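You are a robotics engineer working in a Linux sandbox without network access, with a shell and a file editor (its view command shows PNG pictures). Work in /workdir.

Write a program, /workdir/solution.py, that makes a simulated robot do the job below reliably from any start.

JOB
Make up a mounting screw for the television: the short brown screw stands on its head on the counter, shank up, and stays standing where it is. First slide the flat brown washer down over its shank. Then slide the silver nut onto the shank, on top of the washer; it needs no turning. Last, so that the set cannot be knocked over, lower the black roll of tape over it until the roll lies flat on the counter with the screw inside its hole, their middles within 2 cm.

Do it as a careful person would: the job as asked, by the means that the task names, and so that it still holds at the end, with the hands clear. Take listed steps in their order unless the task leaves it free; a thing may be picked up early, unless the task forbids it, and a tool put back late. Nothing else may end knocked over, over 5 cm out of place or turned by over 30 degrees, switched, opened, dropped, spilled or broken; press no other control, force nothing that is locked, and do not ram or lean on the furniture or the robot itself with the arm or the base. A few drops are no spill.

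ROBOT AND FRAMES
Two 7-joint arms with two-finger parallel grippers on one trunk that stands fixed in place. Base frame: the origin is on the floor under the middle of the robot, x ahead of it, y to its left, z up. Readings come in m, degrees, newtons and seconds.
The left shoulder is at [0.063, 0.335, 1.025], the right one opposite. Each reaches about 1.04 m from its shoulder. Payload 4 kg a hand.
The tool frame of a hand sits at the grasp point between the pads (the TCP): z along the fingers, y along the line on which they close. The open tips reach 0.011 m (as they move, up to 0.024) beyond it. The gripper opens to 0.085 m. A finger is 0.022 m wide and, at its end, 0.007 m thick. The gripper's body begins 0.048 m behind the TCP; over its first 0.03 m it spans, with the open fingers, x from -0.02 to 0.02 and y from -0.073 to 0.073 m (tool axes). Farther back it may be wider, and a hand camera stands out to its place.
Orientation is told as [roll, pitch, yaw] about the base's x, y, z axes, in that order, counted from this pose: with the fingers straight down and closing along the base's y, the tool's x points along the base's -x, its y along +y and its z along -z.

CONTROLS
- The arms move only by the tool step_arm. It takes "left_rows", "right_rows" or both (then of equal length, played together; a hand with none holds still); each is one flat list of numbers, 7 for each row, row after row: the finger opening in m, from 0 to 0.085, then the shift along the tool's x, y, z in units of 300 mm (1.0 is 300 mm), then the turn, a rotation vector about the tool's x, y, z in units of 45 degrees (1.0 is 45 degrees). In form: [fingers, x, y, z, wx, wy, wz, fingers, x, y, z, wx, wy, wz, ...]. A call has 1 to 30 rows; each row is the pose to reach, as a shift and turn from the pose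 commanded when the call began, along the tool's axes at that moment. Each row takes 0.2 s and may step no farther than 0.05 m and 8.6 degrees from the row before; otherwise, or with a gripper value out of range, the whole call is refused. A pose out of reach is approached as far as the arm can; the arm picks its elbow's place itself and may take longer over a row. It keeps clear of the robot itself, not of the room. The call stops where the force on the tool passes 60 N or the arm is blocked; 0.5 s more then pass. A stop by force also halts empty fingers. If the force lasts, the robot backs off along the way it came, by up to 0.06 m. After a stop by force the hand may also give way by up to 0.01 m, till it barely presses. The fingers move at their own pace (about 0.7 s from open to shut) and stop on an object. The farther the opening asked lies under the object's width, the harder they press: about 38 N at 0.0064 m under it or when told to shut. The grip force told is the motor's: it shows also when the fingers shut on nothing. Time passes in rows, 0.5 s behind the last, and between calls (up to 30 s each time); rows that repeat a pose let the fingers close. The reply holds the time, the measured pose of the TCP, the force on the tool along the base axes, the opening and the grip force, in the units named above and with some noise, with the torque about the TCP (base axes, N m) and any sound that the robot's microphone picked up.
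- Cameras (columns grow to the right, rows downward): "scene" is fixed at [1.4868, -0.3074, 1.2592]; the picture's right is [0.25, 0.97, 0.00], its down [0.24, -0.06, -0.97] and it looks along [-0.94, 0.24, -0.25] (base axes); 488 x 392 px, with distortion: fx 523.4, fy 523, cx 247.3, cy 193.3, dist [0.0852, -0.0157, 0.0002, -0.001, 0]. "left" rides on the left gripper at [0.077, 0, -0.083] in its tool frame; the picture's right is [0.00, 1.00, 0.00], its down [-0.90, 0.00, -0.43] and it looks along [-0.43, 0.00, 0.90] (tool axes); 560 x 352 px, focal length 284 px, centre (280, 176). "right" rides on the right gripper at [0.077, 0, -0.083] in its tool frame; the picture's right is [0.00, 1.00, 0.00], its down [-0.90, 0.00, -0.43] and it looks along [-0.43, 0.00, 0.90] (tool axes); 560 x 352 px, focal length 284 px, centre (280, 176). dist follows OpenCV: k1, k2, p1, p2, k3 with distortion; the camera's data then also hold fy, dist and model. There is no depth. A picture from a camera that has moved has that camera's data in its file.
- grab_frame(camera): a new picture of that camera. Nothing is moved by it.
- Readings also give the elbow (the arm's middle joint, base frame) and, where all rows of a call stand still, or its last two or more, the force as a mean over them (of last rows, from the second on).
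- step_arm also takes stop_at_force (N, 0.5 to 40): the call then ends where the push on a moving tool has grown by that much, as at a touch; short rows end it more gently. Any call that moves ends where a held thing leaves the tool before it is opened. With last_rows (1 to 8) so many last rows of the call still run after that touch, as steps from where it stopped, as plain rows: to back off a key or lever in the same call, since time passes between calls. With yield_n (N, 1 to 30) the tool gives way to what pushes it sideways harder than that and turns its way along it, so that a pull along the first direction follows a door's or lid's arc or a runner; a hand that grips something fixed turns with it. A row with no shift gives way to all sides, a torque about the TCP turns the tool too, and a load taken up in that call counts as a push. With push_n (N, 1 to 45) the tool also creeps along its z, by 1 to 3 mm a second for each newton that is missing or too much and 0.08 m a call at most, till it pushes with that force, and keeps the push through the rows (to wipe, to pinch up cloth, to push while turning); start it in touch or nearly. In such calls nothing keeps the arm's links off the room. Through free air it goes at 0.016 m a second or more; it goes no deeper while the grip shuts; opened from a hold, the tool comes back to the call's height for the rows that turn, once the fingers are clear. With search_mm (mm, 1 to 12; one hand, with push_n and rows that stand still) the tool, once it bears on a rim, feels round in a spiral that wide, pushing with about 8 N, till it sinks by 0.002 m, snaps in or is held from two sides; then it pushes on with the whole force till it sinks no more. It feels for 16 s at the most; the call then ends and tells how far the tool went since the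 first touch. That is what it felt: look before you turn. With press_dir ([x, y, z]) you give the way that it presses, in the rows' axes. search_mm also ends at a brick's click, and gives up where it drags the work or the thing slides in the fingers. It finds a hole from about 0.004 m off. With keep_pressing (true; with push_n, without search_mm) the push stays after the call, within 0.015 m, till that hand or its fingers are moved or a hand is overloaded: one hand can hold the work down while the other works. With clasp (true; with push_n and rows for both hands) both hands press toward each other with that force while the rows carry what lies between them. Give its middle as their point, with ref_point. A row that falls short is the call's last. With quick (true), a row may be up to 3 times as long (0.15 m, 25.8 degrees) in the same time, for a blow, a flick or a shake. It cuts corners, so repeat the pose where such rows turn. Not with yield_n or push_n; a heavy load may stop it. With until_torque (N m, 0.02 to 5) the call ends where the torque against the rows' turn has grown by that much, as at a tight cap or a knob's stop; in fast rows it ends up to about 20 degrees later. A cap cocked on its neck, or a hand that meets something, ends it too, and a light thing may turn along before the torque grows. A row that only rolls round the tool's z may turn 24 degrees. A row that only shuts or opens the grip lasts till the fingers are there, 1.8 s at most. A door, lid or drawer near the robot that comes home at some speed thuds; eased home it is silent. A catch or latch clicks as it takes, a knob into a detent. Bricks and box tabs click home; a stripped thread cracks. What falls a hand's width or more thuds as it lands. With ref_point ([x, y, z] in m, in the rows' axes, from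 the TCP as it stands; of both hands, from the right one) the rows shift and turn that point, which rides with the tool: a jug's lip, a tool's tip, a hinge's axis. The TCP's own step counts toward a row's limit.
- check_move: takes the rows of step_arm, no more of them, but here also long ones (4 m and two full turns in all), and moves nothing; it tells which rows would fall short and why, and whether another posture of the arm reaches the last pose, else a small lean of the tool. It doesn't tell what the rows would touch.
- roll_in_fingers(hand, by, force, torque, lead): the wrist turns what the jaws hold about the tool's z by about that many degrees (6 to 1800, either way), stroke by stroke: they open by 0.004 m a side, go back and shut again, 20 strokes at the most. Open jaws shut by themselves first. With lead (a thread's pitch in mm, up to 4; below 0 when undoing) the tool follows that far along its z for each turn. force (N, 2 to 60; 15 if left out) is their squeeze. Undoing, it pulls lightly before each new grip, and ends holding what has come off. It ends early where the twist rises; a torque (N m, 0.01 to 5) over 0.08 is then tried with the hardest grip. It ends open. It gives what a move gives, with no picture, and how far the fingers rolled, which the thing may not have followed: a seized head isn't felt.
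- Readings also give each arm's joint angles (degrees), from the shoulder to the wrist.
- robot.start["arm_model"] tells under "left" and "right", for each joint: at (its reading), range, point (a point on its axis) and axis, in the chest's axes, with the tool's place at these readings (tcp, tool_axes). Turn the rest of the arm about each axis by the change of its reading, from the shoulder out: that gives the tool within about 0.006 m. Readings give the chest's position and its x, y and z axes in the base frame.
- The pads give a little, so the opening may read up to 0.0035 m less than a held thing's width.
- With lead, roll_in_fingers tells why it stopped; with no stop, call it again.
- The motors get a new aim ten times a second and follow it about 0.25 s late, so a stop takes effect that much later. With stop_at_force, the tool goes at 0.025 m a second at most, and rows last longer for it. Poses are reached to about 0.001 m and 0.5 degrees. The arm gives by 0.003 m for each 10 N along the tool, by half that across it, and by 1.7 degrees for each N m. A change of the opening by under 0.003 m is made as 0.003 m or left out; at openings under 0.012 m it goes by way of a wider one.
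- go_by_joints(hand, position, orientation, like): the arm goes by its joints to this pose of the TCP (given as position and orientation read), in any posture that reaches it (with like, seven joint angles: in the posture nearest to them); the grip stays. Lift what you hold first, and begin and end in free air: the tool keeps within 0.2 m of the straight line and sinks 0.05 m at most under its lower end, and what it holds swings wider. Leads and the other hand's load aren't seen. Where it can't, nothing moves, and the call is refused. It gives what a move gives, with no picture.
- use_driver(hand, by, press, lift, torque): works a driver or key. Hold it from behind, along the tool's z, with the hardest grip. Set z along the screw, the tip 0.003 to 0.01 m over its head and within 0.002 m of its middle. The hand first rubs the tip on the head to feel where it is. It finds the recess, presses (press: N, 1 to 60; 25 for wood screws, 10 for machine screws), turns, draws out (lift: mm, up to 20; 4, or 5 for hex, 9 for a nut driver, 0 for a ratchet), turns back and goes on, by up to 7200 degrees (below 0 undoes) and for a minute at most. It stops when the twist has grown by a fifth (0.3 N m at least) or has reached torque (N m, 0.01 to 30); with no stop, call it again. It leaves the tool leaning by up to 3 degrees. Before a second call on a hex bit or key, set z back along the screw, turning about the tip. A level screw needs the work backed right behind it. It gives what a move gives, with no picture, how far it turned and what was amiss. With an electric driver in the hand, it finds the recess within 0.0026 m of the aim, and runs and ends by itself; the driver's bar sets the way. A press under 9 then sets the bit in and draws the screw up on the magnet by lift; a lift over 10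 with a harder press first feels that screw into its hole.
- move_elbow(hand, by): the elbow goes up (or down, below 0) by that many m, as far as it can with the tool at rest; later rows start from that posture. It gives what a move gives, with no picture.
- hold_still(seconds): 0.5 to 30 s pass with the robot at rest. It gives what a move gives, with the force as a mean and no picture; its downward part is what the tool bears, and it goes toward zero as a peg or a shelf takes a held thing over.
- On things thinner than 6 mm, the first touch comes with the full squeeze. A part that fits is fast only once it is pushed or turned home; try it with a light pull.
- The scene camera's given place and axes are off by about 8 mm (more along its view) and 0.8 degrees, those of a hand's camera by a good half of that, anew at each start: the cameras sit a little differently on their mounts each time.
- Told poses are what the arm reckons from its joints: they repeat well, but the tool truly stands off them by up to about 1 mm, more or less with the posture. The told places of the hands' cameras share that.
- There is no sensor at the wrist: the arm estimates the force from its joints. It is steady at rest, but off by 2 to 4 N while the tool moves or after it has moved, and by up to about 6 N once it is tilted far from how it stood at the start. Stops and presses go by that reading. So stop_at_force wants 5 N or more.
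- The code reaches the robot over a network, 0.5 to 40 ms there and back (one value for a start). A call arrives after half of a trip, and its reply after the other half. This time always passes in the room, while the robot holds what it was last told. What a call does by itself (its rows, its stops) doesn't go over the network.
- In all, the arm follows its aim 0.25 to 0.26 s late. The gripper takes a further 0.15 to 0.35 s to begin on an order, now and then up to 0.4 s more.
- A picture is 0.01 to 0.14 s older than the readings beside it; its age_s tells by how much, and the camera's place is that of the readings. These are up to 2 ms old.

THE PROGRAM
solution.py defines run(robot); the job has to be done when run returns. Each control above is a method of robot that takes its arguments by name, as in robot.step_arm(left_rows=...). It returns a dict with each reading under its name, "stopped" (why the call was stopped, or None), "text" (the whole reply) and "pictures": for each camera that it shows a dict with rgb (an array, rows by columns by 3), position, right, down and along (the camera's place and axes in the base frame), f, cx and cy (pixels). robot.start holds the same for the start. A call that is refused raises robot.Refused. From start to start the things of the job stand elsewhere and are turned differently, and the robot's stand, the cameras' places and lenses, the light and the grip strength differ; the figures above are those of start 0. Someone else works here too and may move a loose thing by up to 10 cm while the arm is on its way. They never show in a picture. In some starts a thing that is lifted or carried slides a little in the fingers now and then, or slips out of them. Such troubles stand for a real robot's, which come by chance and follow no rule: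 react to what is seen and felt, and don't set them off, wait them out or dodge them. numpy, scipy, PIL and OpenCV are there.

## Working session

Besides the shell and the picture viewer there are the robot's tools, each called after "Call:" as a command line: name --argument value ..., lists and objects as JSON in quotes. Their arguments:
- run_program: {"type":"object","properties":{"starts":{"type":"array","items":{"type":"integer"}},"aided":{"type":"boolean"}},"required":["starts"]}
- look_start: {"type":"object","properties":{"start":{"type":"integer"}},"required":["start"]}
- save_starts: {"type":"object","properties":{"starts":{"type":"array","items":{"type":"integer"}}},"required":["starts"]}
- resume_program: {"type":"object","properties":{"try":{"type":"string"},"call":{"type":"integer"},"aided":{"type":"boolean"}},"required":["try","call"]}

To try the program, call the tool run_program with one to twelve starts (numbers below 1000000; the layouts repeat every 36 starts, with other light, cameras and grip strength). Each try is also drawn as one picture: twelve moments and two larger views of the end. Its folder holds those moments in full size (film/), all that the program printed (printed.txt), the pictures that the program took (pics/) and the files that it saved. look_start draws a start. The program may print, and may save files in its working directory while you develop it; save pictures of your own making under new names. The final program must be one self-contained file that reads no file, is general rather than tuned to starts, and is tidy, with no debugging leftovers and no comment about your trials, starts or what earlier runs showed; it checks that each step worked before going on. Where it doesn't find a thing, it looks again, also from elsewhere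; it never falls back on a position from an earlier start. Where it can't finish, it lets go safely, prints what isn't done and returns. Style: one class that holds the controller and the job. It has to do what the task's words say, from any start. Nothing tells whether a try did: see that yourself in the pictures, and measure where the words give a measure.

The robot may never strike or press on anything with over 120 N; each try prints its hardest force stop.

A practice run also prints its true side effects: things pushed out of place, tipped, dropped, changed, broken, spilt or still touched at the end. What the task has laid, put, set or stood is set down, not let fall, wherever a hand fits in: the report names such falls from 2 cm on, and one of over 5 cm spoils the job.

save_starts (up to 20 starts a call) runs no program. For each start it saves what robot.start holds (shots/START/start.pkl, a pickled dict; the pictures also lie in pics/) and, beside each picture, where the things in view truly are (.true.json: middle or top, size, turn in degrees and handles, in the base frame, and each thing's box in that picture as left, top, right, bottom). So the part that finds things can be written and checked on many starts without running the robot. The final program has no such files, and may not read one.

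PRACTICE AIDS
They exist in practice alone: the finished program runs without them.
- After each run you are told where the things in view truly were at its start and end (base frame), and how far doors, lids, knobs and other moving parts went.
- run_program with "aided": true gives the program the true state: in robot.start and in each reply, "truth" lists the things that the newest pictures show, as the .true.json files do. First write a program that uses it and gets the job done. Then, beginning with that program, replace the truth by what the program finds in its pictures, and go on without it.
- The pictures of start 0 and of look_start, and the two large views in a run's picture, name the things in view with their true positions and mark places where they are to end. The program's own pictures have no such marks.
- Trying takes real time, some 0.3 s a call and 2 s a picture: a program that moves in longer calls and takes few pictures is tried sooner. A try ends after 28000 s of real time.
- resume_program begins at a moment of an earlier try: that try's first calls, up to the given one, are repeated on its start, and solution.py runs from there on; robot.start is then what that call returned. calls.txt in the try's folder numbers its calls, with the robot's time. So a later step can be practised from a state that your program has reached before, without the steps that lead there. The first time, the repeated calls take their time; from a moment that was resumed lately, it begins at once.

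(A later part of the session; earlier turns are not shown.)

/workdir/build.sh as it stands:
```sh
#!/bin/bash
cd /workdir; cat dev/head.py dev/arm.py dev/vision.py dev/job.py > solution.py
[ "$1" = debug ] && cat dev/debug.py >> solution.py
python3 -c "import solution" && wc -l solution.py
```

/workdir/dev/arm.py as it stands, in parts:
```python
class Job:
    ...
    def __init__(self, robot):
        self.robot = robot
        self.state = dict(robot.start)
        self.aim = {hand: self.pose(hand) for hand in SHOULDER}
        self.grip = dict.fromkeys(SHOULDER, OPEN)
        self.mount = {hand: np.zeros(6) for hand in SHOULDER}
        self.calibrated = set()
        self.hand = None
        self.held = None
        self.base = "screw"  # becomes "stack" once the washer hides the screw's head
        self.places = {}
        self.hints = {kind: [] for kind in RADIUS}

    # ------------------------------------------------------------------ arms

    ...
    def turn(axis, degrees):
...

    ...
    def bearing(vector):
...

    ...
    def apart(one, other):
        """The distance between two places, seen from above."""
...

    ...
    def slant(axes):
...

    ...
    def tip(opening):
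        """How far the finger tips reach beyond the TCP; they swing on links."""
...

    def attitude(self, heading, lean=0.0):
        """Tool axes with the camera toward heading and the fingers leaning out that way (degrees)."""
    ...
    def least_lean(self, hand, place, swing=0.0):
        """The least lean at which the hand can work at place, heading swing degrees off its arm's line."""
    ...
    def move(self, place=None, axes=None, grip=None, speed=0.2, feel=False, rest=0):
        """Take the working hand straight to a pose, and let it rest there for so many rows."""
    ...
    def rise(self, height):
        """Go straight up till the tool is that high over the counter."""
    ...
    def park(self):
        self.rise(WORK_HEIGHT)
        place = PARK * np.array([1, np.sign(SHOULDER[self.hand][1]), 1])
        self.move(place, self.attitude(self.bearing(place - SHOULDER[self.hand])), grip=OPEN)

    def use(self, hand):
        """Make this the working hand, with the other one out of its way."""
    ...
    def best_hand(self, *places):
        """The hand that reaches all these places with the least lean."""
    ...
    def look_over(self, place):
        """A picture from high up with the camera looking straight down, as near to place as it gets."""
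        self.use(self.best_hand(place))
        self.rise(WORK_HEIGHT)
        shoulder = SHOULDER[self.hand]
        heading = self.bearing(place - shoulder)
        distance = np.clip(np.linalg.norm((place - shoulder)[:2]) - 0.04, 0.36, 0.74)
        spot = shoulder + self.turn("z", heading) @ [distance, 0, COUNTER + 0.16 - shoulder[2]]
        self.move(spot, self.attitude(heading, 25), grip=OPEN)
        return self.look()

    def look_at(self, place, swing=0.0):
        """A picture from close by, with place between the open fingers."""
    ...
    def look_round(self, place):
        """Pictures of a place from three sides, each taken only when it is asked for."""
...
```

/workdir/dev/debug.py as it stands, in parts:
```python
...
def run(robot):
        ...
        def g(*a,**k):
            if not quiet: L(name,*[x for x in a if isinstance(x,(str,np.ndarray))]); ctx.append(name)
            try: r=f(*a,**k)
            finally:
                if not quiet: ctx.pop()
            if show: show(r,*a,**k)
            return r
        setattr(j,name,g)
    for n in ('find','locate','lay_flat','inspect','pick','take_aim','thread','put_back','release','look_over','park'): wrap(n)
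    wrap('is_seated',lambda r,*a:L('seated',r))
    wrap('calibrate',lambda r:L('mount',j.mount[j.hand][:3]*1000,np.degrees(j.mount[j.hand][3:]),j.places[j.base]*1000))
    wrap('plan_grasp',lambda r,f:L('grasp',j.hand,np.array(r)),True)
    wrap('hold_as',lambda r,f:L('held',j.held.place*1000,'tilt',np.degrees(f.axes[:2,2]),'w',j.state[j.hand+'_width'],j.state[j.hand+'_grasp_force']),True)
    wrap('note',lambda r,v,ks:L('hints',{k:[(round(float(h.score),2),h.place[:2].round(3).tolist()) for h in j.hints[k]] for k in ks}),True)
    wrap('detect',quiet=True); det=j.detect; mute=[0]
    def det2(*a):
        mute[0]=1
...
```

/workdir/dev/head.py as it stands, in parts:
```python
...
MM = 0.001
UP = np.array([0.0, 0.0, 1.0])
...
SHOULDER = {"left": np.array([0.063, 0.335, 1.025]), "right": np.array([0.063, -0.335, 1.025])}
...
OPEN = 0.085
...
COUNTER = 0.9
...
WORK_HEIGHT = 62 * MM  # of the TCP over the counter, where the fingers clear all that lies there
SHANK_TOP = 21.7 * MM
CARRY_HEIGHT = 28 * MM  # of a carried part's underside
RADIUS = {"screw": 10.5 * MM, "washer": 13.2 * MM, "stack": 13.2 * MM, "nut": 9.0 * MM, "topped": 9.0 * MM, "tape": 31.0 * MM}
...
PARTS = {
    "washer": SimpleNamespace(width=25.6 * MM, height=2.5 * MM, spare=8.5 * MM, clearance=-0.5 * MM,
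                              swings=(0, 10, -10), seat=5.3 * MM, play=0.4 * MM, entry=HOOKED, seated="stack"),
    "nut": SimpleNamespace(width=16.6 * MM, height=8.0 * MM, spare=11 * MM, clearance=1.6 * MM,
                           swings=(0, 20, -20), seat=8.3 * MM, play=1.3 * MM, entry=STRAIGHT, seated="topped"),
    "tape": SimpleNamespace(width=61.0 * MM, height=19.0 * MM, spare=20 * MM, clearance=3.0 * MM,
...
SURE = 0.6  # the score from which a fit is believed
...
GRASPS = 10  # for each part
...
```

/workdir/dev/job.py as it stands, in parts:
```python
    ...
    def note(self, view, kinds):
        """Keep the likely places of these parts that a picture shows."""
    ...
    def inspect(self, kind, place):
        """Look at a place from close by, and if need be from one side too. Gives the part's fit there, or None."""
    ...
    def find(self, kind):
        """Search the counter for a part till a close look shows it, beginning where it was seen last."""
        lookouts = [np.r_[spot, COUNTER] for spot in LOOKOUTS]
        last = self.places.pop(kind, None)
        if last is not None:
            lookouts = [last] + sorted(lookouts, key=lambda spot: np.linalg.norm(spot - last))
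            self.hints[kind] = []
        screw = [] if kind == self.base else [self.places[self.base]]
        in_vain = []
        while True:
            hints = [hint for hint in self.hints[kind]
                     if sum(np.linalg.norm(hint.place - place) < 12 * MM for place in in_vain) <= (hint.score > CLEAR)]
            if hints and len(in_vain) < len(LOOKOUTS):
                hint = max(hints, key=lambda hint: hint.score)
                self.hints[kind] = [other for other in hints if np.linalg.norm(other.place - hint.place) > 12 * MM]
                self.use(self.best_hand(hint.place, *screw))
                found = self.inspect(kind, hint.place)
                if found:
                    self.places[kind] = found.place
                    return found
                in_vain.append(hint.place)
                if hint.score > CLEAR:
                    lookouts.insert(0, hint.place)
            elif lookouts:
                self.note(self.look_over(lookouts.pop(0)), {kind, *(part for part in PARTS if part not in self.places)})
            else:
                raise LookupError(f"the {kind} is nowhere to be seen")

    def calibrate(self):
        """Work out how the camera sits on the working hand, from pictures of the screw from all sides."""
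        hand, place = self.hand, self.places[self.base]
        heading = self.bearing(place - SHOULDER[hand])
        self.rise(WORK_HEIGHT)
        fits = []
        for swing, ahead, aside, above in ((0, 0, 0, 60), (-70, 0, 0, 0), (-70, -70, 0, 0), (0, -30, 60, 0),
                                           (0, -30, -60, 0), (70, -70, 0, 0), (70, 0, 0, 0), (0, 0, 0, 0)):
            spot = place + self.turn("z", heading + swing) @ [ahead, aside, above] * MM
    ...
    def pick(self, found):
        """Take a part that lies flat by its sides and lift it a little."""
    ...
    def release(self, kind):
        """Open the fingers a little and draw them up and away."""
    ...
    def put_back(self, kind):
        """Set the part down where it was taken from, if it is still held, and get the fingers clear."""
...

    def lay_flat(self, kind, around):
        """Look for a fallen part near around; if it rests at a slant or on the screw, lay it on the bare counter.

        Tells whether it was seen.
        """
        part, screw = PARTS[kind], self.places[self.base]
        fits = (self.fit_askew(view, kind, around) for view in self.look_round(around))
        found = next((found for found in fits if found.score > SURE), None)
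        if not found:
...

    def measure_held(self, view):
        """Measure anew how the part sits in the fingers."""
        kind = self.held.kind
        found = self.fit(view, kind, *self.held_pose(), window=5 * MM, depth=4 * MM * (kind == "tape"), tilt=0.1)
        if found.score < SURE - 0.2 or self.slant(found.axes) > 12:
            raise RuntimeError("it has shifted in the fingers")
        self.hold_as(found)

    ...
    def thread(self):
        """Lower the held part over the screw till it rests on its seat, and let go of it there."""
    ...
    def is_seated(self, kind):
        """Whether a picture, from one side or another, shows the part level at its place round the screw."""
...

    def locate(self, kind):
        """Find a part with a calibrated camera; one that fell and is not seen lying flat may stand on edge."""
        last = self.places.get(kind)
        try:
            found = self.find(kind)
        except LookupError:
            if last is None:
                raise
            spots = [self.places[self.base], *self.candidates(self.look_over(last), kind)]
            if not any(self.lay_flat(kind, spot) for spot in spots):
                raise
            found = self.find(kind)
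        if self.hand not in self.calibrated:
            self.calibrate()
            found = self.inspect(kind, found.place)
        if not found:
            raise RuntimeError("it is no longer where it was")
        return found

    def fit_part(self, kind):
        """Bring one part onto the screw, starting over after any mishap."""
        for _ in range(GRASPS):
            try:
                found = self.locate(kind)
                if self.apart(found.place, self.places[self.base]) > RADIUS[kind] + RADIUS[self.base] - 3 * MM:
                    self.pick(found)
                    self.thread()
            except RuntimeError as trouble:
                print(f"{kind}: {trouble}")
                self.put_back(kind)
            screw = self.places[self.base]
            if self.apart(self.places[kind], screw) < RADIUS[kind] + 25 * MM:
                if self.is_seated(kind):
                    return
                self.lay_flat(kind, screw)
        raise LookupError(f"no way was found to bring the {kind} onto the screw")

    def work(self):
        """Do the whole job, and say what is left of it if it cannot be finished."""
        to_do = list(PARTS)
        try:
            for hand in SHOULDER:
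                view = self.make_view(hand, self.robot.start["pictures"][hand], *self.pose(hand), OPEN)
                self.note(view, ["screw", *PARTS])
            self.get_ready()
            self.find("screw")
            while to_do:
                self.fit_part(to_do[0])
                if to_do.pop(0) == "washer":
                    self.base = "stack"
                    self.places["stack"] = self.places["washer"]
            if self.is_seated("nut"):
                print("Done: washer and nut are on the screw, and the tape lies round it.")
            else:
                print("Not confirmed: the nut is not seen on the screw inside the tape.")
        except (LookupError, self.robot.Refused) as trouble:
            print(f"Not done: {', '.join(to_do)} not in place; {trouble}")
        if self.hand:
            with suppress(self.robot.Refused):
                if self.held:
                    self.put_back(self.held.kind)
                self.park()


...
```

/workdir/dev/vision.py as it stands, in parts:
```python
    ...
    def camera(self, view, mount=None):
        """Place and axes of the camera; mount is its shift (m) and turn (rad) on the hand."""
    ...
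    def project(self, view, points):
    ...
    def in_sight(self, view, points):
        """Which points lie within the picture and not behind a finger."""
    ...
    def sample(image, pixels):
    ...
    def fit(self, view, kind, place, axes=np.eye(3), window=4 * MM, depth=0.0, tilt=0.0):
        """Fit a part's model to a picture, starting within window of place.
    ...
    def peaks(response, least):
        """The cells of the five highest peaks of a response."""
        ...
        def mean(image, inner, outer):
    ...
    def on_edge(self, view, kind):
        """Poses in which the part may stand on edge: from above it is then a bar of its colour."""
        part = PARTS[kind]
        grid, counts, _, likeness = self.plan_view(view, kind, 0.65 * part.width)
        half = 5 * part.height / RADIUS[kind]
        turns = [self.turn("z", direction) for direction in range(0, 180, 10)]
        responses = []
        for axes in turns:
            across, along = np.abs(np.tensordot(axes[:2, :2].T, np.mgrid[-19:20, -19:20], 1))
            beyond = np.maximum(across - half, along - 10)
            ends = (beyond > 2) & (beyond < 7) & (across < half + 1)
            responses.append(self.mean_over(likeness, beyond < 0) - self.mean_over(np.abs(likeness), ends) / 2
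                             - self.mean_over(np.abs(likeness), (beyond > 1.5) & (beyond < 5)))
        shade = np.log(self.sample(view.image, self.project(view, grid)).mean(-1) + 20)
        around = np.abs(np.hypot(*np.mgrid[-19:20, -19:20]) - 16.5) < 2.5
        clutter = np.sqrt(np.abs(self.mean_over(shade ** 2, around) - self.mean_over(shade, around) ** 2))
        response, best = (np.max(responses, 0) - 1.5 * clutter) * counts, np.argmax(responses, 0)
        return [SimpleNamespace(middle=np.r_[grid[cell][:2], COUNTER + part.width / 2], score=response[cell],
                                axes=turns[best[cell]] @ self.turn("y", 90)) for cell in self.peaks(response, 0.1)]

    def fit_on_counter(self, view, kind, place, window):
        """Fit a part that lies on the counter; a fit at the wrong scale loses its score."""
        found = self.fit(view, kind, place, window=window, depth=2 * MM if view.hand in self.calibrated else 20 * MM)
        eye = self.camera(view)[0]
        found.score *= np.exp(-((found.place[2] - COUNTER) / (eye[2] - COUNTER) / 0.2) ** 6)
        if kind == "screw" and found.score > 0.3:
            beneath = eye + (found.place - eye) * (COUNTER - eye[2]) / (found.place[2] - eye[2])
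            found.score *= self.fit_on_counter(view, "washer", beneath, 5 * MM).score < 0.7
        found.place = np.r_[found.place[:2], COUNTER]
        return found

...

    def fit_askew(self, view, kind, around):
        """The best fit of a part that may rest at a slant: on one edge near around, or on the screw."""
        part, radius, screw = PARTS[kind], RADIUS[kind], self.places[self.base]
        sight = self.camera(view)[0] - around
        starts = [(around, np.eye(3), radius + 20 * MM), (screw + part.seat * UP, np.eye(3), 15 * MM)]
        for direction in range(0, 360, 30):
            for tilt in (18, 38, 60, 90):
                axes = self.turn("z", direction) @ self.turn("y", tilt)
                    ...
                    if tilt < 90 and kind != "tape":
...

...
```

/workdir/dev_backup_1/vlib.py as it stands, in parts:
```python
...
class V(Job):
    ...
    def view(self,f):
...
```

```bash
cd /workdir; python3 - <<'E'
def sub(f,a,b):
    s=open(f).read(); assert s.count(a)==1,(f,a,s.count(a)); open(f,'w').write(s.replace(a,b))
def cut(f,a,b,new):
    s=open(f).read(); i=s.index(a); j=s.index(b,i) if b else len(s); open(f,'w').write(s[:i]+new+s[j:])
H,A,V,J='dev/head.py','dev/arm.py','dev/vision.py','dev/job.py'
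cut(V,'        shade = np.log(self.sample(view.image, self.project(view, grid))','    def fit_on_counter','''        response, best = np.max(responses, 0) * counts, np.argmax(responses, 0)
        around = np.array([self.turn("z", angle)[:, 0] for angle in range(0, 360, 6)]) * 1.65 * RADIUS[kind]
        return [SimpleNamespace(middle=np.r_[grid[cell][:2], COUNTER + part.width / 2],
                                axes=turns[best[cell]] @ self.turn("y", 90),
                                score=response[cell] - 1.5 * self.clutter(view, grid[cell] + around))
                for cell in self.peaks(response, 0.25)]

    def clutter(self, view, points):
        """How far a picture is from showing plain counter at these points."""
        shade = np.log(self.sample(view.image, self.project(view, points)) + 20)
        return shade.std(0).mean() + 0.3 * (1 - self.in_sight(view, points).mean())

''')
cut(V,'    def fit_askew',None,'''    def fit_askew(self, view, kind):
        """The best fit of a part that fell at the screw: beside it, leaning on it, or caught on top of it."""
        part, radius, screw = PARTS[kind], RADIUS[kind], self.places[self.base]
        sight = self.camera(view)[0] - screw
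        starts = [(0.0, np.eye(3), radius + 20 * MM), (part.seat, np.eye(3), 15 * MM)]
        for direction in range(0, 360, 30):
            for tilt in (18, 38, 60):
                axes = self.turn("z", direction) @ self.turn("y", tilt)
                if axes[:, 2] @ sight > 0.3 * np.linalg.norm(sight):
                    starts.append((radius * np.sin(np.radians(tilt)), axes, radius + 12 * MM))
                    starts += [(SHANK_TOP - 2 * MM, axes, 4 * MM)] * (kind != "tape")
        fits = [self.fit(view, kind, screw + height * UP, axes, window, depth=MM, tilt=0.1)
                for height, axes, window in starts]
        for found in fits:
            found.middle = found.place + found.axes[:, 2] * part.height / 2
            if self.apart(found.middle, screw) < 7 * MM and found.middle[2] < COUNTER + 16 * MM:
                found.score = 0.0  # the screw itself is there
        return max(fits, key=lambda found: found.score)

    def free_spot(self, view, kind):
        """The place beside the screw, and not toward the counter's edge, where a picture shows the barest counter."""
        disc = np.mgrid[-12:13, -12:13, 0:1].reshape(3, -1).T / 12
        disc = disc[np.linalg.norm(disc, axis=1) <= 1] * (RADIUS[kind] + 12 * MM)
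        away = [self.turn("z", direction) @ [RADIUS[kind] + 34 * MM, 0, 0] for direction in range(-90, 91, 30)]
        return min(self.places[self.base] + away, key=lambda spot: self.clutter(view, spot + disc))
''')
sub(A,'''        self.use(self.best_hand(place))
        self.rise(WORK_HEIGHT)
        shoulder''','''        self.rise(WORK_HEIGHT)
        shoulder''')
sub(H,'''        self.hints = {kind: [] for kind in RADIUS}
''','''        self.hints = {kind: [] for kind in RADIUS}
        self.overviews = []  # the pictures of the latest search
''')
sub(J,'''        in_vain = []
        while True:''','''        in_vain, self.overviews = [], []
        while True:''')
sub(J,'''                self.note(self.look_over(lookouts.pop(0)), {kind, *(part for part in PARTS if part not in self.places)})
''','''                self.use(self.best_hand(lookouts[0]))
                self.overviews.append(self.look_over(lookouts.pop(0)))
                self.note(self.overviews[-1], {kind, *(part for part in PARTS if part not in self.places)})
''')
sub(J,'''    def calibrate(self):''','''    def find_askew(self, kind):
        """Look round the screw for a part that fell there. Gives its fit, or None."""
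        fits = (self.fit_askew(view, kind) for view in self.look_round(self.places[self.base]))
        return next((found for found in fits if found.score > SURE), None)

    def find_on_edge(self, kind):
        """Go through the pictures of the latest search for a part that stands on edge. Gives its pose, or None."""
        screw = self.places[self.base]
        guesses = [guess for view in self.overviews for guess in self.on_edge(view, kind)
                   if self.apart(guess.middle, screw) > RADIUS[self.base] + 3 * MM]
        for guess in sorted(guesses, key=lambda guess: -guess.score)[:6]:
            self.use(self.best_hand(guess.middle, screw))
            if self.hand not in self.calibrated:
                self.calibrate()
            for found in self.on_edge(self.look_over(guess.middle), kind):
                if found.score > SURE / 2 and self.apart(found.middle, guess.middle) < 15 * MM:
                    return found
        return None

    def calibrate(self):''')
cut(J,'    def lay_flat','    def measure_held','''    def lay_flat(self, kind, found):
        """Take a part that rests at a slant, on edge or on the screw, and lay it on the bare counter."""
        part, screw = PARTS[kind], self.places[self.base]
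        tilt, gap = self.slant(found.axes), self.apart(found.middle, screw) - RADIUS[kind] - RADIUS[self.base]
        self.places[kind] = place = np.r_[found.middle[:2], COUNTER]
        if tilt < 10 and gap > -3 * MM:
            return
        if gap < 15 * MM:
            self.places[kind] = self.free_spot(self.look_at(screw), kind)
        # The fingers take it at the two ends of its level diameter.
        downhill = self.bearing(found.axes[:, 2] if tilt > 10 else place - screw)
        line, lean = self.bearing(place - SHOULDER[self.hand]), min(self.least_lean(self.hand, place), 60)
        axes = self.attitude(line, lean) @ self.turn("z", 90 - (downhill - line + 90) % 180)
        tips = found.middle + self.turn("z", downhill) @ [4 * MM, 0, -3 * MM]
        point = tips - axes[:, 2] * self.tip(part.width)
        height = COUNTER + CARRY_HEIGHT + self.tip(part.width) + RADIUS[kind] * np.sin(np.radians(tilt))
        self.move(np.r_[point[:2], height + 15 * MM], axes, grip=min(part.width + 20 * MM, OPEN))
        self.move(point, speed=0.025, feel=True)
        self.move(grip=part.width - 8 * MM, rest=4)
        if abs(self.state[self.hand + "_width"] - part.width) < 5 * MM:
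            self.move(np.r_[point[:2], height], speed=0.03)
            # Once let go it settles flat, unless it is nearly upright: then the hand tips it first.
            axes = self.attitude(line, lean + (0 if tilt < 75 else 45 if lean < 25 else -45))
            point = self.places[kind] - axes[:, 2] * self.tip(part.width)
            self.move(np.r_[point[:2], height], axes, speed=0.1)
            self.move(point, speed=0.025, feel=True)
        self.release(kind)

''')
cut(J,'    def locate','    def work','''    def locate(self, kind):
        """Find a part lying flat, with a calibrated camera; one that is not seen so may have fallen askew."""
        handled = kind in self.places
        try:
            found = self.find(kind)
        except LookupError:
            fallen = handled and (self.find_on_edge(kind) or self.find_askew(kind))
            if not fallen:
                raise
            self.lay_flat(kind, fallen)
            raise RuntimeError("it had to be laid flat") from None
        if self.hand not in self.calibrated:
            self.calibrate()
            found = self.inspect(kind, found.place)
        if not found:
            raise RuntimeError("it is no longer where it was")
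        return found

    def fit_part(self, kind):
        """Bring one part onto the screw, starting over after any mishap."""
        for _ in range(GRASPS):
            try:
                found = self.locate(kind)
                if self.apart(found.place, self.places[self.base]) > RADIUS[kind] + RADIUS[self.base] - 3 * MM:
                    self.pick(found)
                    self.thread()
            except RuntimeError as trouble:
                print(f"{kind}: {trouble}")
                self.put_back(kind)
            screw = self.places[self.base]
            if self.apart(self.places.setdefault(kind, screw), screw) < RADIUS[kind] + 20 * MM:
                if self.is_seated(kind):
                    return
                fallen = self.find_askew(kind)
                if fallen:
                    self.lay_flat(kind, fallen)
        raise LookupError(f"no way was found to bring the {kind} onto the screw")

''')
sub('dev/debug.py',"('find','locate','lay_flat',","('find','locate','lay_flat','find_askew','find_on_edge',")
E
python3 dev/t_edge.py | grep -E "look_over offvert [0-9] "; ./build.sh debug; cat dev/exp7.py >> solution.py; echo "DROPS={'washer':3,'nut':3,'tape':3}" >> solution.py; python3 -c "import solution"
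```

```text
   0.61 look_over offvert 7 [(0.38, [0.3, -0.2, 0.3], 90)] false [(-0.6, [0.43, 0.3]), (-0.74, [0.42, 0.18])]
   0.62 look_over offvert 2 [(0.46, [-2.0, 0.1, 0.3], 90)] false [(0.07, [0.43, 0.19]), (-0.7, [0.43, 0.3])]
   0.74 look_over offvert 7 [(0.37, [-1.3, 0.0, 0.3], 90)] false [(-0.64, [0.43, 0.3]), (-0.69, [0.41, 0.18])]
   11.110 look_over offvert 8 [(0.49, [-1.4, -2.1, 0.3], 150)] false [(-0.77, [0.37, 0.0]), (-0.36, [0.36, -0.08])]
   11.111 look_over offvert 5 [(0.5, [-1.5, -1.6, 0.3], 140)] false [(-0.59, [0.38, -0.2]), (-0.07, [0.38, -0.09])]
   11.123 look_over offvert 8 [(0.48, [-1.9, -2.5, 0.3], 140)] false [(-0.81, [0.37, 0.0]), (-0.56, [0.37, -0.08])]
   11.131 look_over offvert 6 [(0.55, [-1.4, -0.7, 0.3], 130)] false [(-0.57, [0.38, -0.2]), (-0.11, [0.38, -0.09])]
   10.44 look_over offvert 1 [(0.61, [0.9, 0.2, -0.2], 150)] false [(-0.11, [0.33, 0.1]), (-0.76, [0.29, 0.14])]
   10.57 look_over offvert 1 [(0.6, [0.5, -0.6, -0.2], 150)] false [(-0.18, [0.33, 0.09]), (-0.17, [0.33, -0.09])]
   7.48 look_over offvert 2 [(0.64, [-0.8, -0.1, -0.2], 30)] false [(-0.69, [0.34, 0.07]), (-0.56, [0.38, -0.06])]
   7.61 look_over offvert 1 [(0.49, [-1.3, -3.1, -0.2], 30)] false [(-0.29, [0.77, 0.02]), (-0.27, [0.54, 0.06])]
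   7.76 look_over offvert 0 [(0.5, [-2.0, -4.6, -0.2], 130)] false [(-0.33, [0.77, 0.02]), (-0.27, [0.54, 0.06])]
   3.46 look_over offvert 1 [(0.66, [-0.3, 0.6, -0.2], 20)] false [(0.44, [0.53, -0.14]), (-0.9, [0.35, 0.04])]
   3.59 look_over offvert 1 [(0.68, [-0.3, 0.3, -0.2], 30)] false [(-0.77, [0.35, 0.04]), (-0.78, [0.38, -0.1])]
967 solution.pyTraceback (most recent call last):
  File "<stdin>", line 49, in <module>
  File "<stdin>", line 2, in sub
AssertionError: ('dev/head.py', '        self.hints = {kind: [] for kind in RADIUS}\n', 0)
```

Call:
run_program --starts '[10,0,3,7,11,2,9,14]' --aided true

```text
start 10: the program ran to its end; ended at 119 s after 84 calls; force stops 0; side effects: none; picture: runs/022_start10/film.png
truly, at the start (base frame, m): tube washer middle [0.459, 0.238, 0.901], turned 168.0 degrees; tube screw middle [0.432, 0.156, 0.911], turned -90.0 degrees; nut middle [0.436, -0.147, 0.904], turned 93.0 degrees; insulating tape middle [0.726, -0.098, 0.909], turned 10.0 degrees; counter front strip top [0.46, 0.025, 0.9], turned -90.0 degrees
truly, at the end (base frame, m): tube washer middle [0.408, 0.156, 0.901], turned 6.0 degrees; tube screw middle [0.432, 0.156, 0.911], turned -90.0 degrees; nut middle [0.436, -0.147, 0.904], turned 93.0 degrees; insulating tape middle [0.726, -0.098, 0.909], turned 10.0 degrees; counter front strip top [0.46, 0.025, 0.9], turned -90.0 degrees; cross-head screwdriver middle [0.826, 0.28, 0.913], turned 16.0 degrees; flat screwdriver middle [0.777, 0.387, 0.912], turned 32.0 degrees; black rag middle [0.854, 0.103, 0.91], its own corners [[0.698, 0.118, 0.903], [0.847, -0.045, 0.903], [1.013, 0.11, 0.901], [0.853, 0.154, 0.908]], 60% lying open
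DROP washer 1.21 -> [-24.   0.   1.] 180 screw tilt 0
washer: dropped
Traceback (most recent call last):
  File "solution.py", line 965, in run
    try: j.work()
         ~~~~~~^^
  File "solution.py", line 879, in work
    self.fit_part(to_do[0])
    ~~~~~~~~~~~~~^^^^^^^^^^
  File "solution.py", line 866, in fit_part
    self.lay_flat(kind, screw)
    ~~~~~~~~~~~~~^^^^^^^^^^^^^
  File "solution.py", line 926, in g
    try: r=f(*a,**k)
           ~^^^^^^^^
  File "solution.py", line 741, in lay_flat
    found = next((found for found in fits if found.score > SURE), None)
  File "solution.py", line 741, in <genexpr>
    found = next((found for found in fits if found.score > SURE), None)
                                     ^^^^
  File "solution.py", line 740, in <genexpr>
    fits = (self.fit_askew(view, kind, around) for view in self.look_round(around))
            ~~~~~~~~~~~~~~^^^^^^^^^^^^^^^^^^^^
  File "solution.py", line 947, in fa2
    try: r=fa(*a)
           ~~^^^^
TypeError: Job.fit_askew() takes 3 positional arguments but 4 were given

start 0: the program ran to its end; ended at 99 s after 67 calls; force stops 0; side effects: none; picture: runs/022_start0/film.png
truly, at the start (base frame, m): tube washer middle [0.606, 0.117, 0.901], turned 55.0 degrees; tube screw middle [0.501, 0.189, 0.911], turned -90.0 degrees; nut middle [0.489, 0.061, 0.904], turned 131.0 degrees; insulating tape middle [0.743, -0.255, 0.909], turned -43.0 degrees; counter front strip top [0.56, 0.075, 0.9], turned -90.0 degrees
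truly, at the end (base frame, m): tube washer middle [0.532, 0.173, 0.901], turned 145.0 degrees; tube screw middle [0.501, 0.189, 0.911], turned -90.0 degrees; nut middle [0.489, 0.061, 0.904], turned 131.0 degrees; insulating tape middle [0.743, -0.255, 0.909], turned -43.0 degrees; counter front strip top [0.56, 0.075, 0.9], turned -90.0 degrees; enamel mug middle [0.52, -0.555, 0.94], turned -180.0 degrees
washer: it slipped out of the fingers
Traceback (most recent call last):
  File "solution.py", line 965, in run
    try: j.work()
         ~~~~~~^^
  File "solution.py", line 879, in work
    self.fit_part(to_do[0])
    ~~~~~~~~~~~~~^^^^^^^^^^
  File "solution.py", line 866, in fit_part
    self.lay_flat(kind, screw)
    ~~~~~~~~~~~~~^^^^^^^^^^^^^
  File "solution.py", line 926, in g
    try: r=f(*a,**k)
           ~^^^^^^^^
  File "solution.py", line 741, in lay_flat
    found = next((found for found in fits if found.score > SURE), None)
  File "solution.py", line 741, in <genexpr>
    found = next((found for found in fits if found.score > SURE), None)
                                     ^^^^
  File "solution.py", line 740, in <genexpr>
    fits = (self.fit_askew(view, kind, around) for view in self.look_round(around))
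            ~~~~~~~~~~~~~~^^^^^^^^^^^^^^^^^^^^
  File "solution.py", line 947, in fa2
    try: r=fa(*a)
           ~~^^^^
TypeError: Job.fit_askew() takes 3 positional arguments but 4 were given

start 3: the program ran to its end; ended at 105 s after 76 calls; force stops 0; side effects: none; picture: runs/022_start3/film.png
truly, at the start (base frame, m): tube washer middle [0.475, 0.081, 0.901], turned -25.0 degrees; tube screw middle [0.523, -0.134, 0.911], turned -90.0 degrees; nut middle [0.584, -0.184, 0.904], turned -19.0 degrees; insulating tape middle [0.744, -0.365, 0.909], turned -94.0 degrees; counter front strip top [0.51, -0.025, 0.9], turned -90.0 degrees; cross-head screwdriver middle [0.876, 0.23, 0.913], turned 16.0 degrees; flat screwdriver middle [0.827, 0.337, 0.912], turned 32.0 degrees; black rag middle [0.904, 0.053, 0.91], its own corners [[0.748, 0.068, 0.903], [0.897, -0.096, 0.903], [1.063, 0.06, 0.901], [0.903, 0.104, 0.908]], 60% lying open; lid middle [0.59, -0.655, 1.11], turned -90.0 degrees
truly, at the end (base frame, m): tube washer middle [0.493, -0.14, 0.901], turned -111.0 degrees; tube screw middle [0.523, -0.134, 0.911], turned -90.0 degrees; nut middle [0.584, -0.184, 0.904], turned -19.0 degrees; insulating tape middle [0.744, -0.365, 0.909], turned -94.0 degrees; counter front strip top [0.51, -0.025, 0.9], turned -90.0 degrees; black rag middle [0.904, 0.053, 0.91], its own corners [[0.748, 0.068, 0.903], [0.897, -0.096, 0.903], [1.063, 0.06, 0.901], [0.903, 0.104, 0.908]], 60% lying open
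DROP washer 1.03 -> [-30.  -6.   1.] 180 screw tilt 0
washer: dropped
Traceback (most recent call last):
  File "solution.py", line 965, in run
    try: j.work()
         ~~~~~~^^
  File "solution.py", line 879, in work
    self.fit_part(to_do[0])
    ~~~~~~~~~~~~~^^^^^^^^^^
  File "solution.py", line 866, in fit_part
    self.lay_flat(kind, screw)
    ~~~~~~~~~~~~~^^^^^^^^^^^^^
  File "solution.py", line 926, in g
    try: r=f(*a,**k)
           ~^^^^^^^^
  File "solution.py", line 741, in lay_flat
    found = next((found for found in fits if found.score > SURE), None)
  File "solution.py", line 741, in <genexpr>
    found = next((found for found in fits if found.score > SURE), None)
                                     ^^^^
  File "solution.py", line 740, in <genexpr>
    fits = (self.fit_askew(view, kind, around) for view in self.look_round(around))
            ~~~~~~~~~~~~~~^^^^^^^^^^^^^^^^^^^^
  File "solution.py", line 947, in fa2
    try: r=fa(*a)
           ~~^^^^
TypeError: Job.fit_askew() takes 3 positional arguments but 4 were given

start 7: the program ran to its end; ended at 117 s after 86 calls; force stops 0; side effects: none; picture: runs/022_start7/film.png
truly, at the start (base frame, m): tube washer middle [0.409, -0.074, 0.901], turned -69.0 degrees; tube screw middle [0.505, -0.042, 0.911], turned -90.0 degrees; nut middle [0.598, -0.124, 0.904], turned 146.0 degrees; insulating tape middle [0.823, -0.313, 0.909], turned 34.0 degrees; counter front strip top [0.51, -0.025, 0.9], turned -90.0 degrees
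truly, at the end (base frame, m): tube washer middle [0.485, -0.059, 0.901], turned -27.0 degrees; tube screw middle [0.505, -0.042, 0.911], turned -90.0 degrees; nut middle [0.598, -0.124, 0.904], turned 146.0 degrees; insulating tape middle [0.823, -0.313, 0.909], turned 34.0 degrees; counter front strip top [0.51, -0.025, 0.9], turned -90.0 degrees; cross-head screwdriver middle [0.876, 0.23, 0.913], turned 16.0 degrees; black rag middle [0.904, 0.053, 0.91], its own corners [[0.748, 0.068, 0.903], [0.897, -0.096, 0.903], [1.063, 0.06, 0.901], [0.903, 0.104, 0.908]], 60% lying open
washer: it is no longer where it was
DROP washer 1.22 -> [-21. -17.   1.] 180 screw tilt 0
washer: dropped
Traceback (most recent call last):
  File "solution.py", line 965, in run
    try: j.work()
         ~~~~~~^^
  File "solution.py", line 879, in work
    self.fit_part(to_do[0])
    ~~~~~~~~~~~~~^^^^^^^^^^
  File "solution.py", line 866, in fit_part
    self.lay_flat(kind, screw)
    ~~~~~~~~~~~~~^^^^^^^^^^^^^
  File "solution.py", line 926, in g
    try: r=f(*a,**k)
           ~^^^^^^^^
  File "solution.py", line 741, in lay_flat
    found = next((found for found in fits if found.score > SURE), None)
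  File "solution.py", line 741, in <genexpr>
    found = next((found for found in fits if found.score > SURE), None)
                                     ^^^^
  File "solution.py", line 740, in <genexpr>
    fits = (self.fit_askew(view, kind, around) for view in self.look_round(around))
            ~~~~~~~~~~~~~~^^^^^^^^^^^^^^^^^^^^
  File "solution.py", line 947, in fa2
    try: r=fa(*a)
           ~~^^^^
TypeError: Job.fit_askew() takes 3 positional arguments but 4 were given

start 11: the program ran to its end; ended at 115 s after 79 calls; force stops 0; side effects: none; picture: runs/022_start11/film.png
truly, at the start (base frame, m): tube washer middle [0.525, 0.219, 0.901], turned -110.0 degrees; tube screw middle [0.453, -0.04, 0.911], turned -90.0 degrees; nut middle [0.477, -0.28, 0.904], turned -44.0 degrees; insulating tape middle [0.752, -0.176, 0.909], turned -125.0 degrees; counter front strip top [0.51, -0.025, 0.9], turned -90.0 degrees
truly, at the end (base frame, m): tube washer middle [0.446, -0.035, 0.912], turned -129.0 degrees; tube screw middle [0.453, -0.04, 0.911], turned -90.0 degrees; nut middle [0.477, -0.28, 0.904], turned -44.0 degrees; insulating tape middle [0.752, -0.176, 0.909], turned -125.0 degrees; counter front strip top [0.51, -0.025, 0.9], turned -90.0 degrees; enamel mug middle [0.47, -0.655, 0.94], turned 180.0 degrees; lid middle [0.59, -0.655, 1.11], turned -90.0 degrees; water bottle middle [0.59, -0.655, 1.006], turned -90.0 degrees
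DROP washer 0.54 -> [-7.  4. 12.] 63 screw tilt 0
washer: dropped
Traceback (most recent call last):
  File "solution.py", line 965, in run
    try: j.work()
         ~~~~~~^^
  File "solution.py", line 879, in work
    self.fit_part(to_do[0])
    ~~~~~~~~~~~~~^^^^^^^^^^
  File "solution.py", line 866, in fit_part
    self.lay_flat(kind, screw)
    ~~~~~~~~~~~~~^^^^^^^^^^^^^
  File "solution.py", line 926, in g
    try: r=f(*a,**k)
           ~^^^^^^^^
  File "solution.py", line 741, in lay_flat
    found = next((found for found in fits if found.score > SURE), None)
  File "solution.py", line 741, in <genexpr>
    found = next((found for found in fits if found.score > SURE), None)
                                     ^^^^
  File "solution.py", line 740, in <genexpr>
    fits = (self.fit_askew(view, kind, around) for view in self.look_round(around))
            ~~~~~~~~~~~~~~^^^^^^^^^^^^^^^^^^^^
  File "solution.py", line 947, in fa2
    try: r=fa(*a)
           ~~^^^^
TypeError: Job.fit_askew() takes 3 positional arguments but 4 were given

start 2: the program ran to its end; ended at 115 s after 81 calls; force stops 0; side effects: none; picture: runs/022_start2/film.png
truly, at the start (base frame, m): tube washer middle [0.411, 0.263, 0.901], turned 173.0 degrees; tube screw middle [0.481, 0.197, 0.911], turned -90.0 degrees; nut middle [0.444, -0.028, 0.904], turned -172.0 degrees; insulating tape middle [0.807, -0.236, 0.909], turned -132.0 degrees; counter front strip top [0.51, 0.025, 0.9], turned -90.0 degrees
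truly, at the end (base frame, m): tube washer middle [0.438, 0.214, 0.901], turned -58.0 degrees; tube screw middle [0.482, 0.196, 0.911], turned -91.0 degrees; nut middle [0.444, -0.028, 0.904], turned -172.0 degrees; insulating tape middle [0.807, -0.236, 0.909], turned -132.0 degrees; counter front strip top [0.51, 0.025, 0.9], turned -90.0 degrees; cross-head screwdriver middle [0.876, 0.28, 0.913], turned 16.0 degrees; flat screwdriver middle [0.827, 0.387, 0.912], turned 32.0 degrees; lid middle [0.59, -0.605, 1.11], turned -90.0 degrees; enamel mug middle [0.47, -0.605, 0.94], turned 180.0 degrees; water bottle middle [0.59, -0.605, 1.006], turned -90.0 degrees; black rag middle [0.904, 0.103, 0.91], its own corners [[0.748, 0.118, 0.903], [0.897, -0.046, 0.903], [1.063, 0.11, 0.901], [0.903, 0.154, 0.908]], 60% lying open; kettle lid middle [0.478, -0.755, 1.037], turned 180.0 degrees
DROP washer 0.73 -> [-43.  17.   1.] 180 screw tilt 0
washer: dropped
Traceback (most recent call last):
  File "solution.py", line 965, in run
    try: j.work()
         ~~~~~~^^
  File "solution.py", line 879, in work
    self.fit_part(to_do[0])
    ~~~~~~~~~~~~~^^^^^^^^^^
  File "solution.py", line 866, in fit_part
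    self.lay_flat(kind, screw)
    ~~~~~~~~~~~~~^^^^^^^^^^^^^
  File "solution.py", line 926, in g
    try: r=f(*a,**k)
           ~^^^^^^^^
  File "solution.py", line 741, in lay_flat
    found = next((found for found in fits if found.score > SURE), None)
  File "solution.py", line 741, in <genexpr>
    found = next((found for found in fits if found.score > SURE), None)
                                     ^^^^
  File "solution.py", line 740, in <genexpr>
    fits = (self.fit_askew(view, kind, around) for view in self.look_round(around))
            ~~~~~~~~~~~~~~^^^^^^^^^^^^^^^^^^^^
  File "solution.py", line 947, in fa2
    try: r=fa(*a)
           ~~^^^^
TypeError: Job.fit_askew() takes 3 positional arguments but 4 were given

start 9: the program ran to its end; ended at 120 s after 81 calls; force stops 0; side effects: none; picture: runs/022_start9/film.png
truly, at the start (base frame, m): tube washer middle [0.45, 0.367, 0.901], turned -155.0 degrees; tube screw middle [0.505, 0.119, 0.911], turned -90.0 degrees; nut middle [0.431, -0.017, 0.904], turned -151.0 degrees; insulating tape middle [0.843, -0.217, 0.909], turned -2.0 degrees; counter front strip top [0.51, 0.075, 0.9], turned -90.0 degrees
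truly, at the end (base frame, m): tube washer middle [0.484, 0.15, 0.901], turned -132.0 degrees; tube screw middle [0.505, 0.119, 0.911], turned -90.0 degrees; nut middle [0.431, -0.017, 0.904], turned -151.0 degrees; insulating tape middle [0.843, -0.217, 0.909], turned -2.0 degrees; counter front strip top [0.51, 0.075, 0.9], turned -90.0 degrees; cross-head screwdriver middle [0.876, 0.33, 0.913], turned 16.0 degrees; black rag middle [0.904, 0.153, 0.91], its own corners [[0.748, 0.168, 0.903], [0.897, 0.004, 0.903], [1.063, 0.16, 0.901], [0.903, 0.204, 0.908]], 60% lying open; flat screwdriver middle [0.827, 0.437, 0.912], turned 32.0 degrees; water bottle middle [0.59, -0.555, 1.006], turned -90.0 degrees
DROP washer 0.91 -> [-21.  31.   1.] 180 screw tilt 0
washer: dropped
Traceback (most recent call last):
  File "solution.py", line 965, in run
    try: j.work()
         ~~~~~~^^
  File "solution.py", line 879, in work
    self.fit_part(to_do[0])
    ~~~~~~~~~~~~~^^^^^^^^^^
  File "solution.py", line 866, in fit_part
    self.lay_flat(kind, screw)
    ~~~~~~~~~~~~~^^^^^^^^^^^^^
  File "solution.py", line 926, in g
    try: r=f(*a,**k)
           ~^^^^^^^^
  File "solution.py", line 741, in lay_flat
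    found = next((found for found in fits if found.score > SURE), None)
  File "solution.py", line 741, in <genexpr>
    found = next((found for found in fits if found.score > SURE), None)
                                     ^^^^
  File "solution.py", line 740, in <genexpr>
    fits = (self.fit_askew(view, kind, around) for view in self.look_round(around))
            ~~~~~~~~~~~~~~^^^^^^^^^^^^^^^^^^^^
  File "solution.py", line 947, in fa2
    try: r=fa(*a)
           ~~^^^^
TypeError: Job.fit_askew() takes 3 positional arguments but 4 were given

start 14: the program ran to its end; ended at 110 s after 78 calls; force stops 0; side effects: none; picture: runs/022_start14/film.png
truly, at the start (base frame, m): tube washer middle [0.523, 0.126, 0.901], turned 178.0 degrees; tube screw middle [0.552, 0.014, 0.911], turned -90.0 degrees; nut middle [0.586, -0.16, 0.904], turned -63.0 degrees; insulating tape middle [0.856, -0.177, 0.909], turned 23.0 degrees; counter front strip top [0.56, -0.025, 0.9], turned -90.0 degrees
truly, at the end (base frame, m): tube washer middle [0.627, -0.051, 0.913], turned 148.0 degrees; tube screw middle [0.552, 0.014, 0.911], turned -90.0 degrees; nut middle [0.586, -0.16, 0.904], turned -63.0 degrees; insulating tape middle [0.856, -0.177, 0.909], turned 23.0 degrees; counter front strip top [0.56, -0.025, 0.9], turned -90.0 degrees; cross-head screwdriver middle [0.926, 0.23, 0.913], turned 16.0 degrees; black rag middle [0.954, 0.053, 0.91], its own corners [[0.798, 0.068, 0.903], [0.947, -0.096, 0.903], [1.113, 0.06, 0.901], [0.953, 0.104, 0.908]], 60% lying open; flat screwdriver middle [0.877, 0.337, 0.912], turned 32.0 degrees
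DROP washer 0.57 -> [ 75. -66.  13.] 90 screw tilt 0
washer: dropped
Traceback (most recent call last):
  File "solution.py", line 965, in run
    try: j.work()
         ~~~~~~^^
  File "solution.py", line 879, in work
    self.fit_part(to_do[0])
    ~~~~~~~~~~~~~^^^^^^^^^^
  File "solution.py", line 866, in fit_part
    self.lay_flat(kind, screw)
    ~~~~~~~~~~~~~^^^^^^^^^^^^^
  File "solution.py", line 926, in g
    try: r=f(*a,**k)
           ~^^^^^^^^
  File "solution.py", line 741, in lay_flat
    found = next((found for found in fits if found.score > SURE), None)
  File "solution.py", line 741, in <genexpr>
    found = next((found for found in fits if found.score > SURE), None)
                                     ^^^^
  File "solution.py", line 740, in <genexpr>
    fits = (self.fit_askew(view, kind, around) for view in self.look_round(around))
            ~~~~~~~~~~~~~~^^^^^^^^^^^^^^^^^^^^
  File "solution.py", line 947, in fa2
    try: r=fa(*a)
           ~~^^^^
TypeError: Job.fit_askew() takes 3 positional arguments but 4 were given
```

```bash
cd /workdir; ls; ls dev; wc -l dev/head.py dev/arm.py dev/vision.py dev/job.py; cat build.sh; cat dev/head.py
```

```text
build.sh
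dev
dev_backup_1
fr.py
lg.sh
mont.py
pics
pr.py
pr3.py
runs
shots
solution.py
start0
summ.py
view
zoom.py
arm.py
arm_old.py
ba1.py
base.py
debug.py
e1.py
e2.py
e3.py
e4.py
e5.py
e6.py
e7.py
exp1.py
exp2.py
exp3.py
exp4.py
exp5.py
exp6.py
exp7.py
head.py
heldnut.pkl
job.py
reach.py
rect.py
t_alpha.py
t_ba.py
t_close.py
t_detect.py
t_edge.py
t_flip.py
t_held.py
t_held2.py
t_held3.py
t_moves.py
t_nut.py
t_odd.py
t_odd2.py
t_rad.py
t_reach.py
t_seat.py
t_set.py
t_show.py
t_yaw.py
vision.py
vision_old.py
vlib.py
   56 dev/head.py
  176 dev/arm.py
  305 dev/vision.py
  360 dev/job.py
  897 total
#!/bin/bash
cd /workdir; cat dev/head.py dev/arm.py dev/vision.py dev/job.py > solution.py
[ "$1" = debug ] && cat dev/debug.py >> solution.py
python3 -c "import solution" && wc -l solution.py
"""Slide a washer and a nut onto a standing screw, then lay a roll of tape round it."""
from contextlib import suppress
from types import SimpleNamespace

import cv2
import numpy as np
from scipy.optimize import least_squares
from scipy.spatial.transform import Rotation

MM = 0.001
UP = np.array([0.0, 0.0, 1.0])

# The robot.
SHOULDER = {"left": np.array([0.063, 0.335, 1.025]), "right": np.array([0.063, -0.335, 1.025])}
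SPAN = (0.28, 0.715)  # usable distance from the shoulder to the wrist
WRIST = 0.309  # from the wrist to the TCP
OPEN = 0.085
FINGER_SIDE = 11 * MM
TOUCH = 5  # N
PARK = np.array([0.27, 0.42, 1.18])
MOUNT_PLACE = np.array([0.077, 0.0, -0.0825])
MOUNT_AXES = np.array([[0.0, 1.0, 0.0], [-0.9028, 0.0, -0.43], [-0.43, 0.0, 0.9028]]).T
BLEED = 0.1  # px; how much an edge in a picture tends to creep toward its dark side

# The work.
COUNTER = 0.9
PARTS_AREA = ((0.28, -0.5), (0.8, 0.5))
TAPE_AREA = ((0.3, -0.5), (1.05, 0.45))
LOOKOUTS = ((0.47, 0.2), (0.47, -0.22), (0.68, -0.22), (0.85, -0.2), (0.68, 0.18), (0.55, 0.0),
            (0.4, -0.08), (0.42, -0.36), (0.62, -0.36), (0.78, -0.03), (0.6, 0.33), (0.4, 0.36))
WORK_HEIGHT = 62 * MM  # of the TCP over the counter, where the fingers clear all that lies there
SHANK_TOP = 21.7 * MM
CARRY_HEIGHT = 28 * MM  # of a carried part's underside
RADIUS = {"screw": 10.5 * MM, "washer": 13.2 * MM, "stack": 13.2 * MM, "nut": 9.0 * MM, "topped": 9.0 * MM, "tape": 31.0 * MM}
LOBES = {"screw": 10, "washer": 10, "stack": 10, "nut": 6, "topped": 6, "tape": 1}
# Ways onto the shank's tip, as (row, mm ahead of it, mm over it, degrees of tilt). The washer's hole has less play
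# than the arm has scatter, so it is hooked over the tip at a slant and then levelled, which centres it.
STRAIGHT = ((0, 0.0, 5.0, 0), (5, 0.0, -3.4, 0), (6, 0.0, -3.4, 0))
FROM_ABOVE = ((0, 0.0, 11.0, 0), (5, 0.0, -3.4, 0), (6, 0.0, -3.4, 0))
HOOKED = ((0, -2.0, 4.0, 28), (3, -2.0, 0.2, 28), (8, 1.2, -0.4, 28), (13, 2.1, -0.8, 15), (17, 2.6, -1.7, 5),
          (20, 0.8, -3.4, 0))
# width: across its flats; spare: extra opening round it; clearance: of the finger tips over the counter;
# swings: turns of the hand (degrees) that find two flats; seat: height of its underside at the end;
# play: between its hole and what goes through that; seated: the model that shows it there.
PARTS = {
    "washer": SimpleNamespace(width=25.6 * MM, height=2.5 * MM, spare=8.5 * MM, clearance=-0.5 * MM,
                              swings=(0, 10, -10), seat=5.3 * MM, play=0.4 * MM, entry=HOOKED, seated="stack"),
    "nut": SimpleNamespace(width=16.6 * MM, height=8.0 * MM, spare=11 * MM, clearance=1.6 * MM,
                           swings=(0, 20, -20), seat=8.3 * MM, play=1.3 * MM, entry=STRAIGHT, seated="topped"),
    "tape": SimpleNamespace(width=61.0 * MM, height=19.0 * MM, spare=20 * MM, clearance=3.0 * MM,
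                            swings=(0,), seat=0.0, play=7.0 * MM, entry=FROM_ABOVE, seated="tape"),
}
SURE = 0.6  # the score from which a fit is believed
CLEAR = 0.75  # the score from which it leaves no doubt
GRASPS = 10  # for each part
THREADINGS = 6  # for each grasp
```

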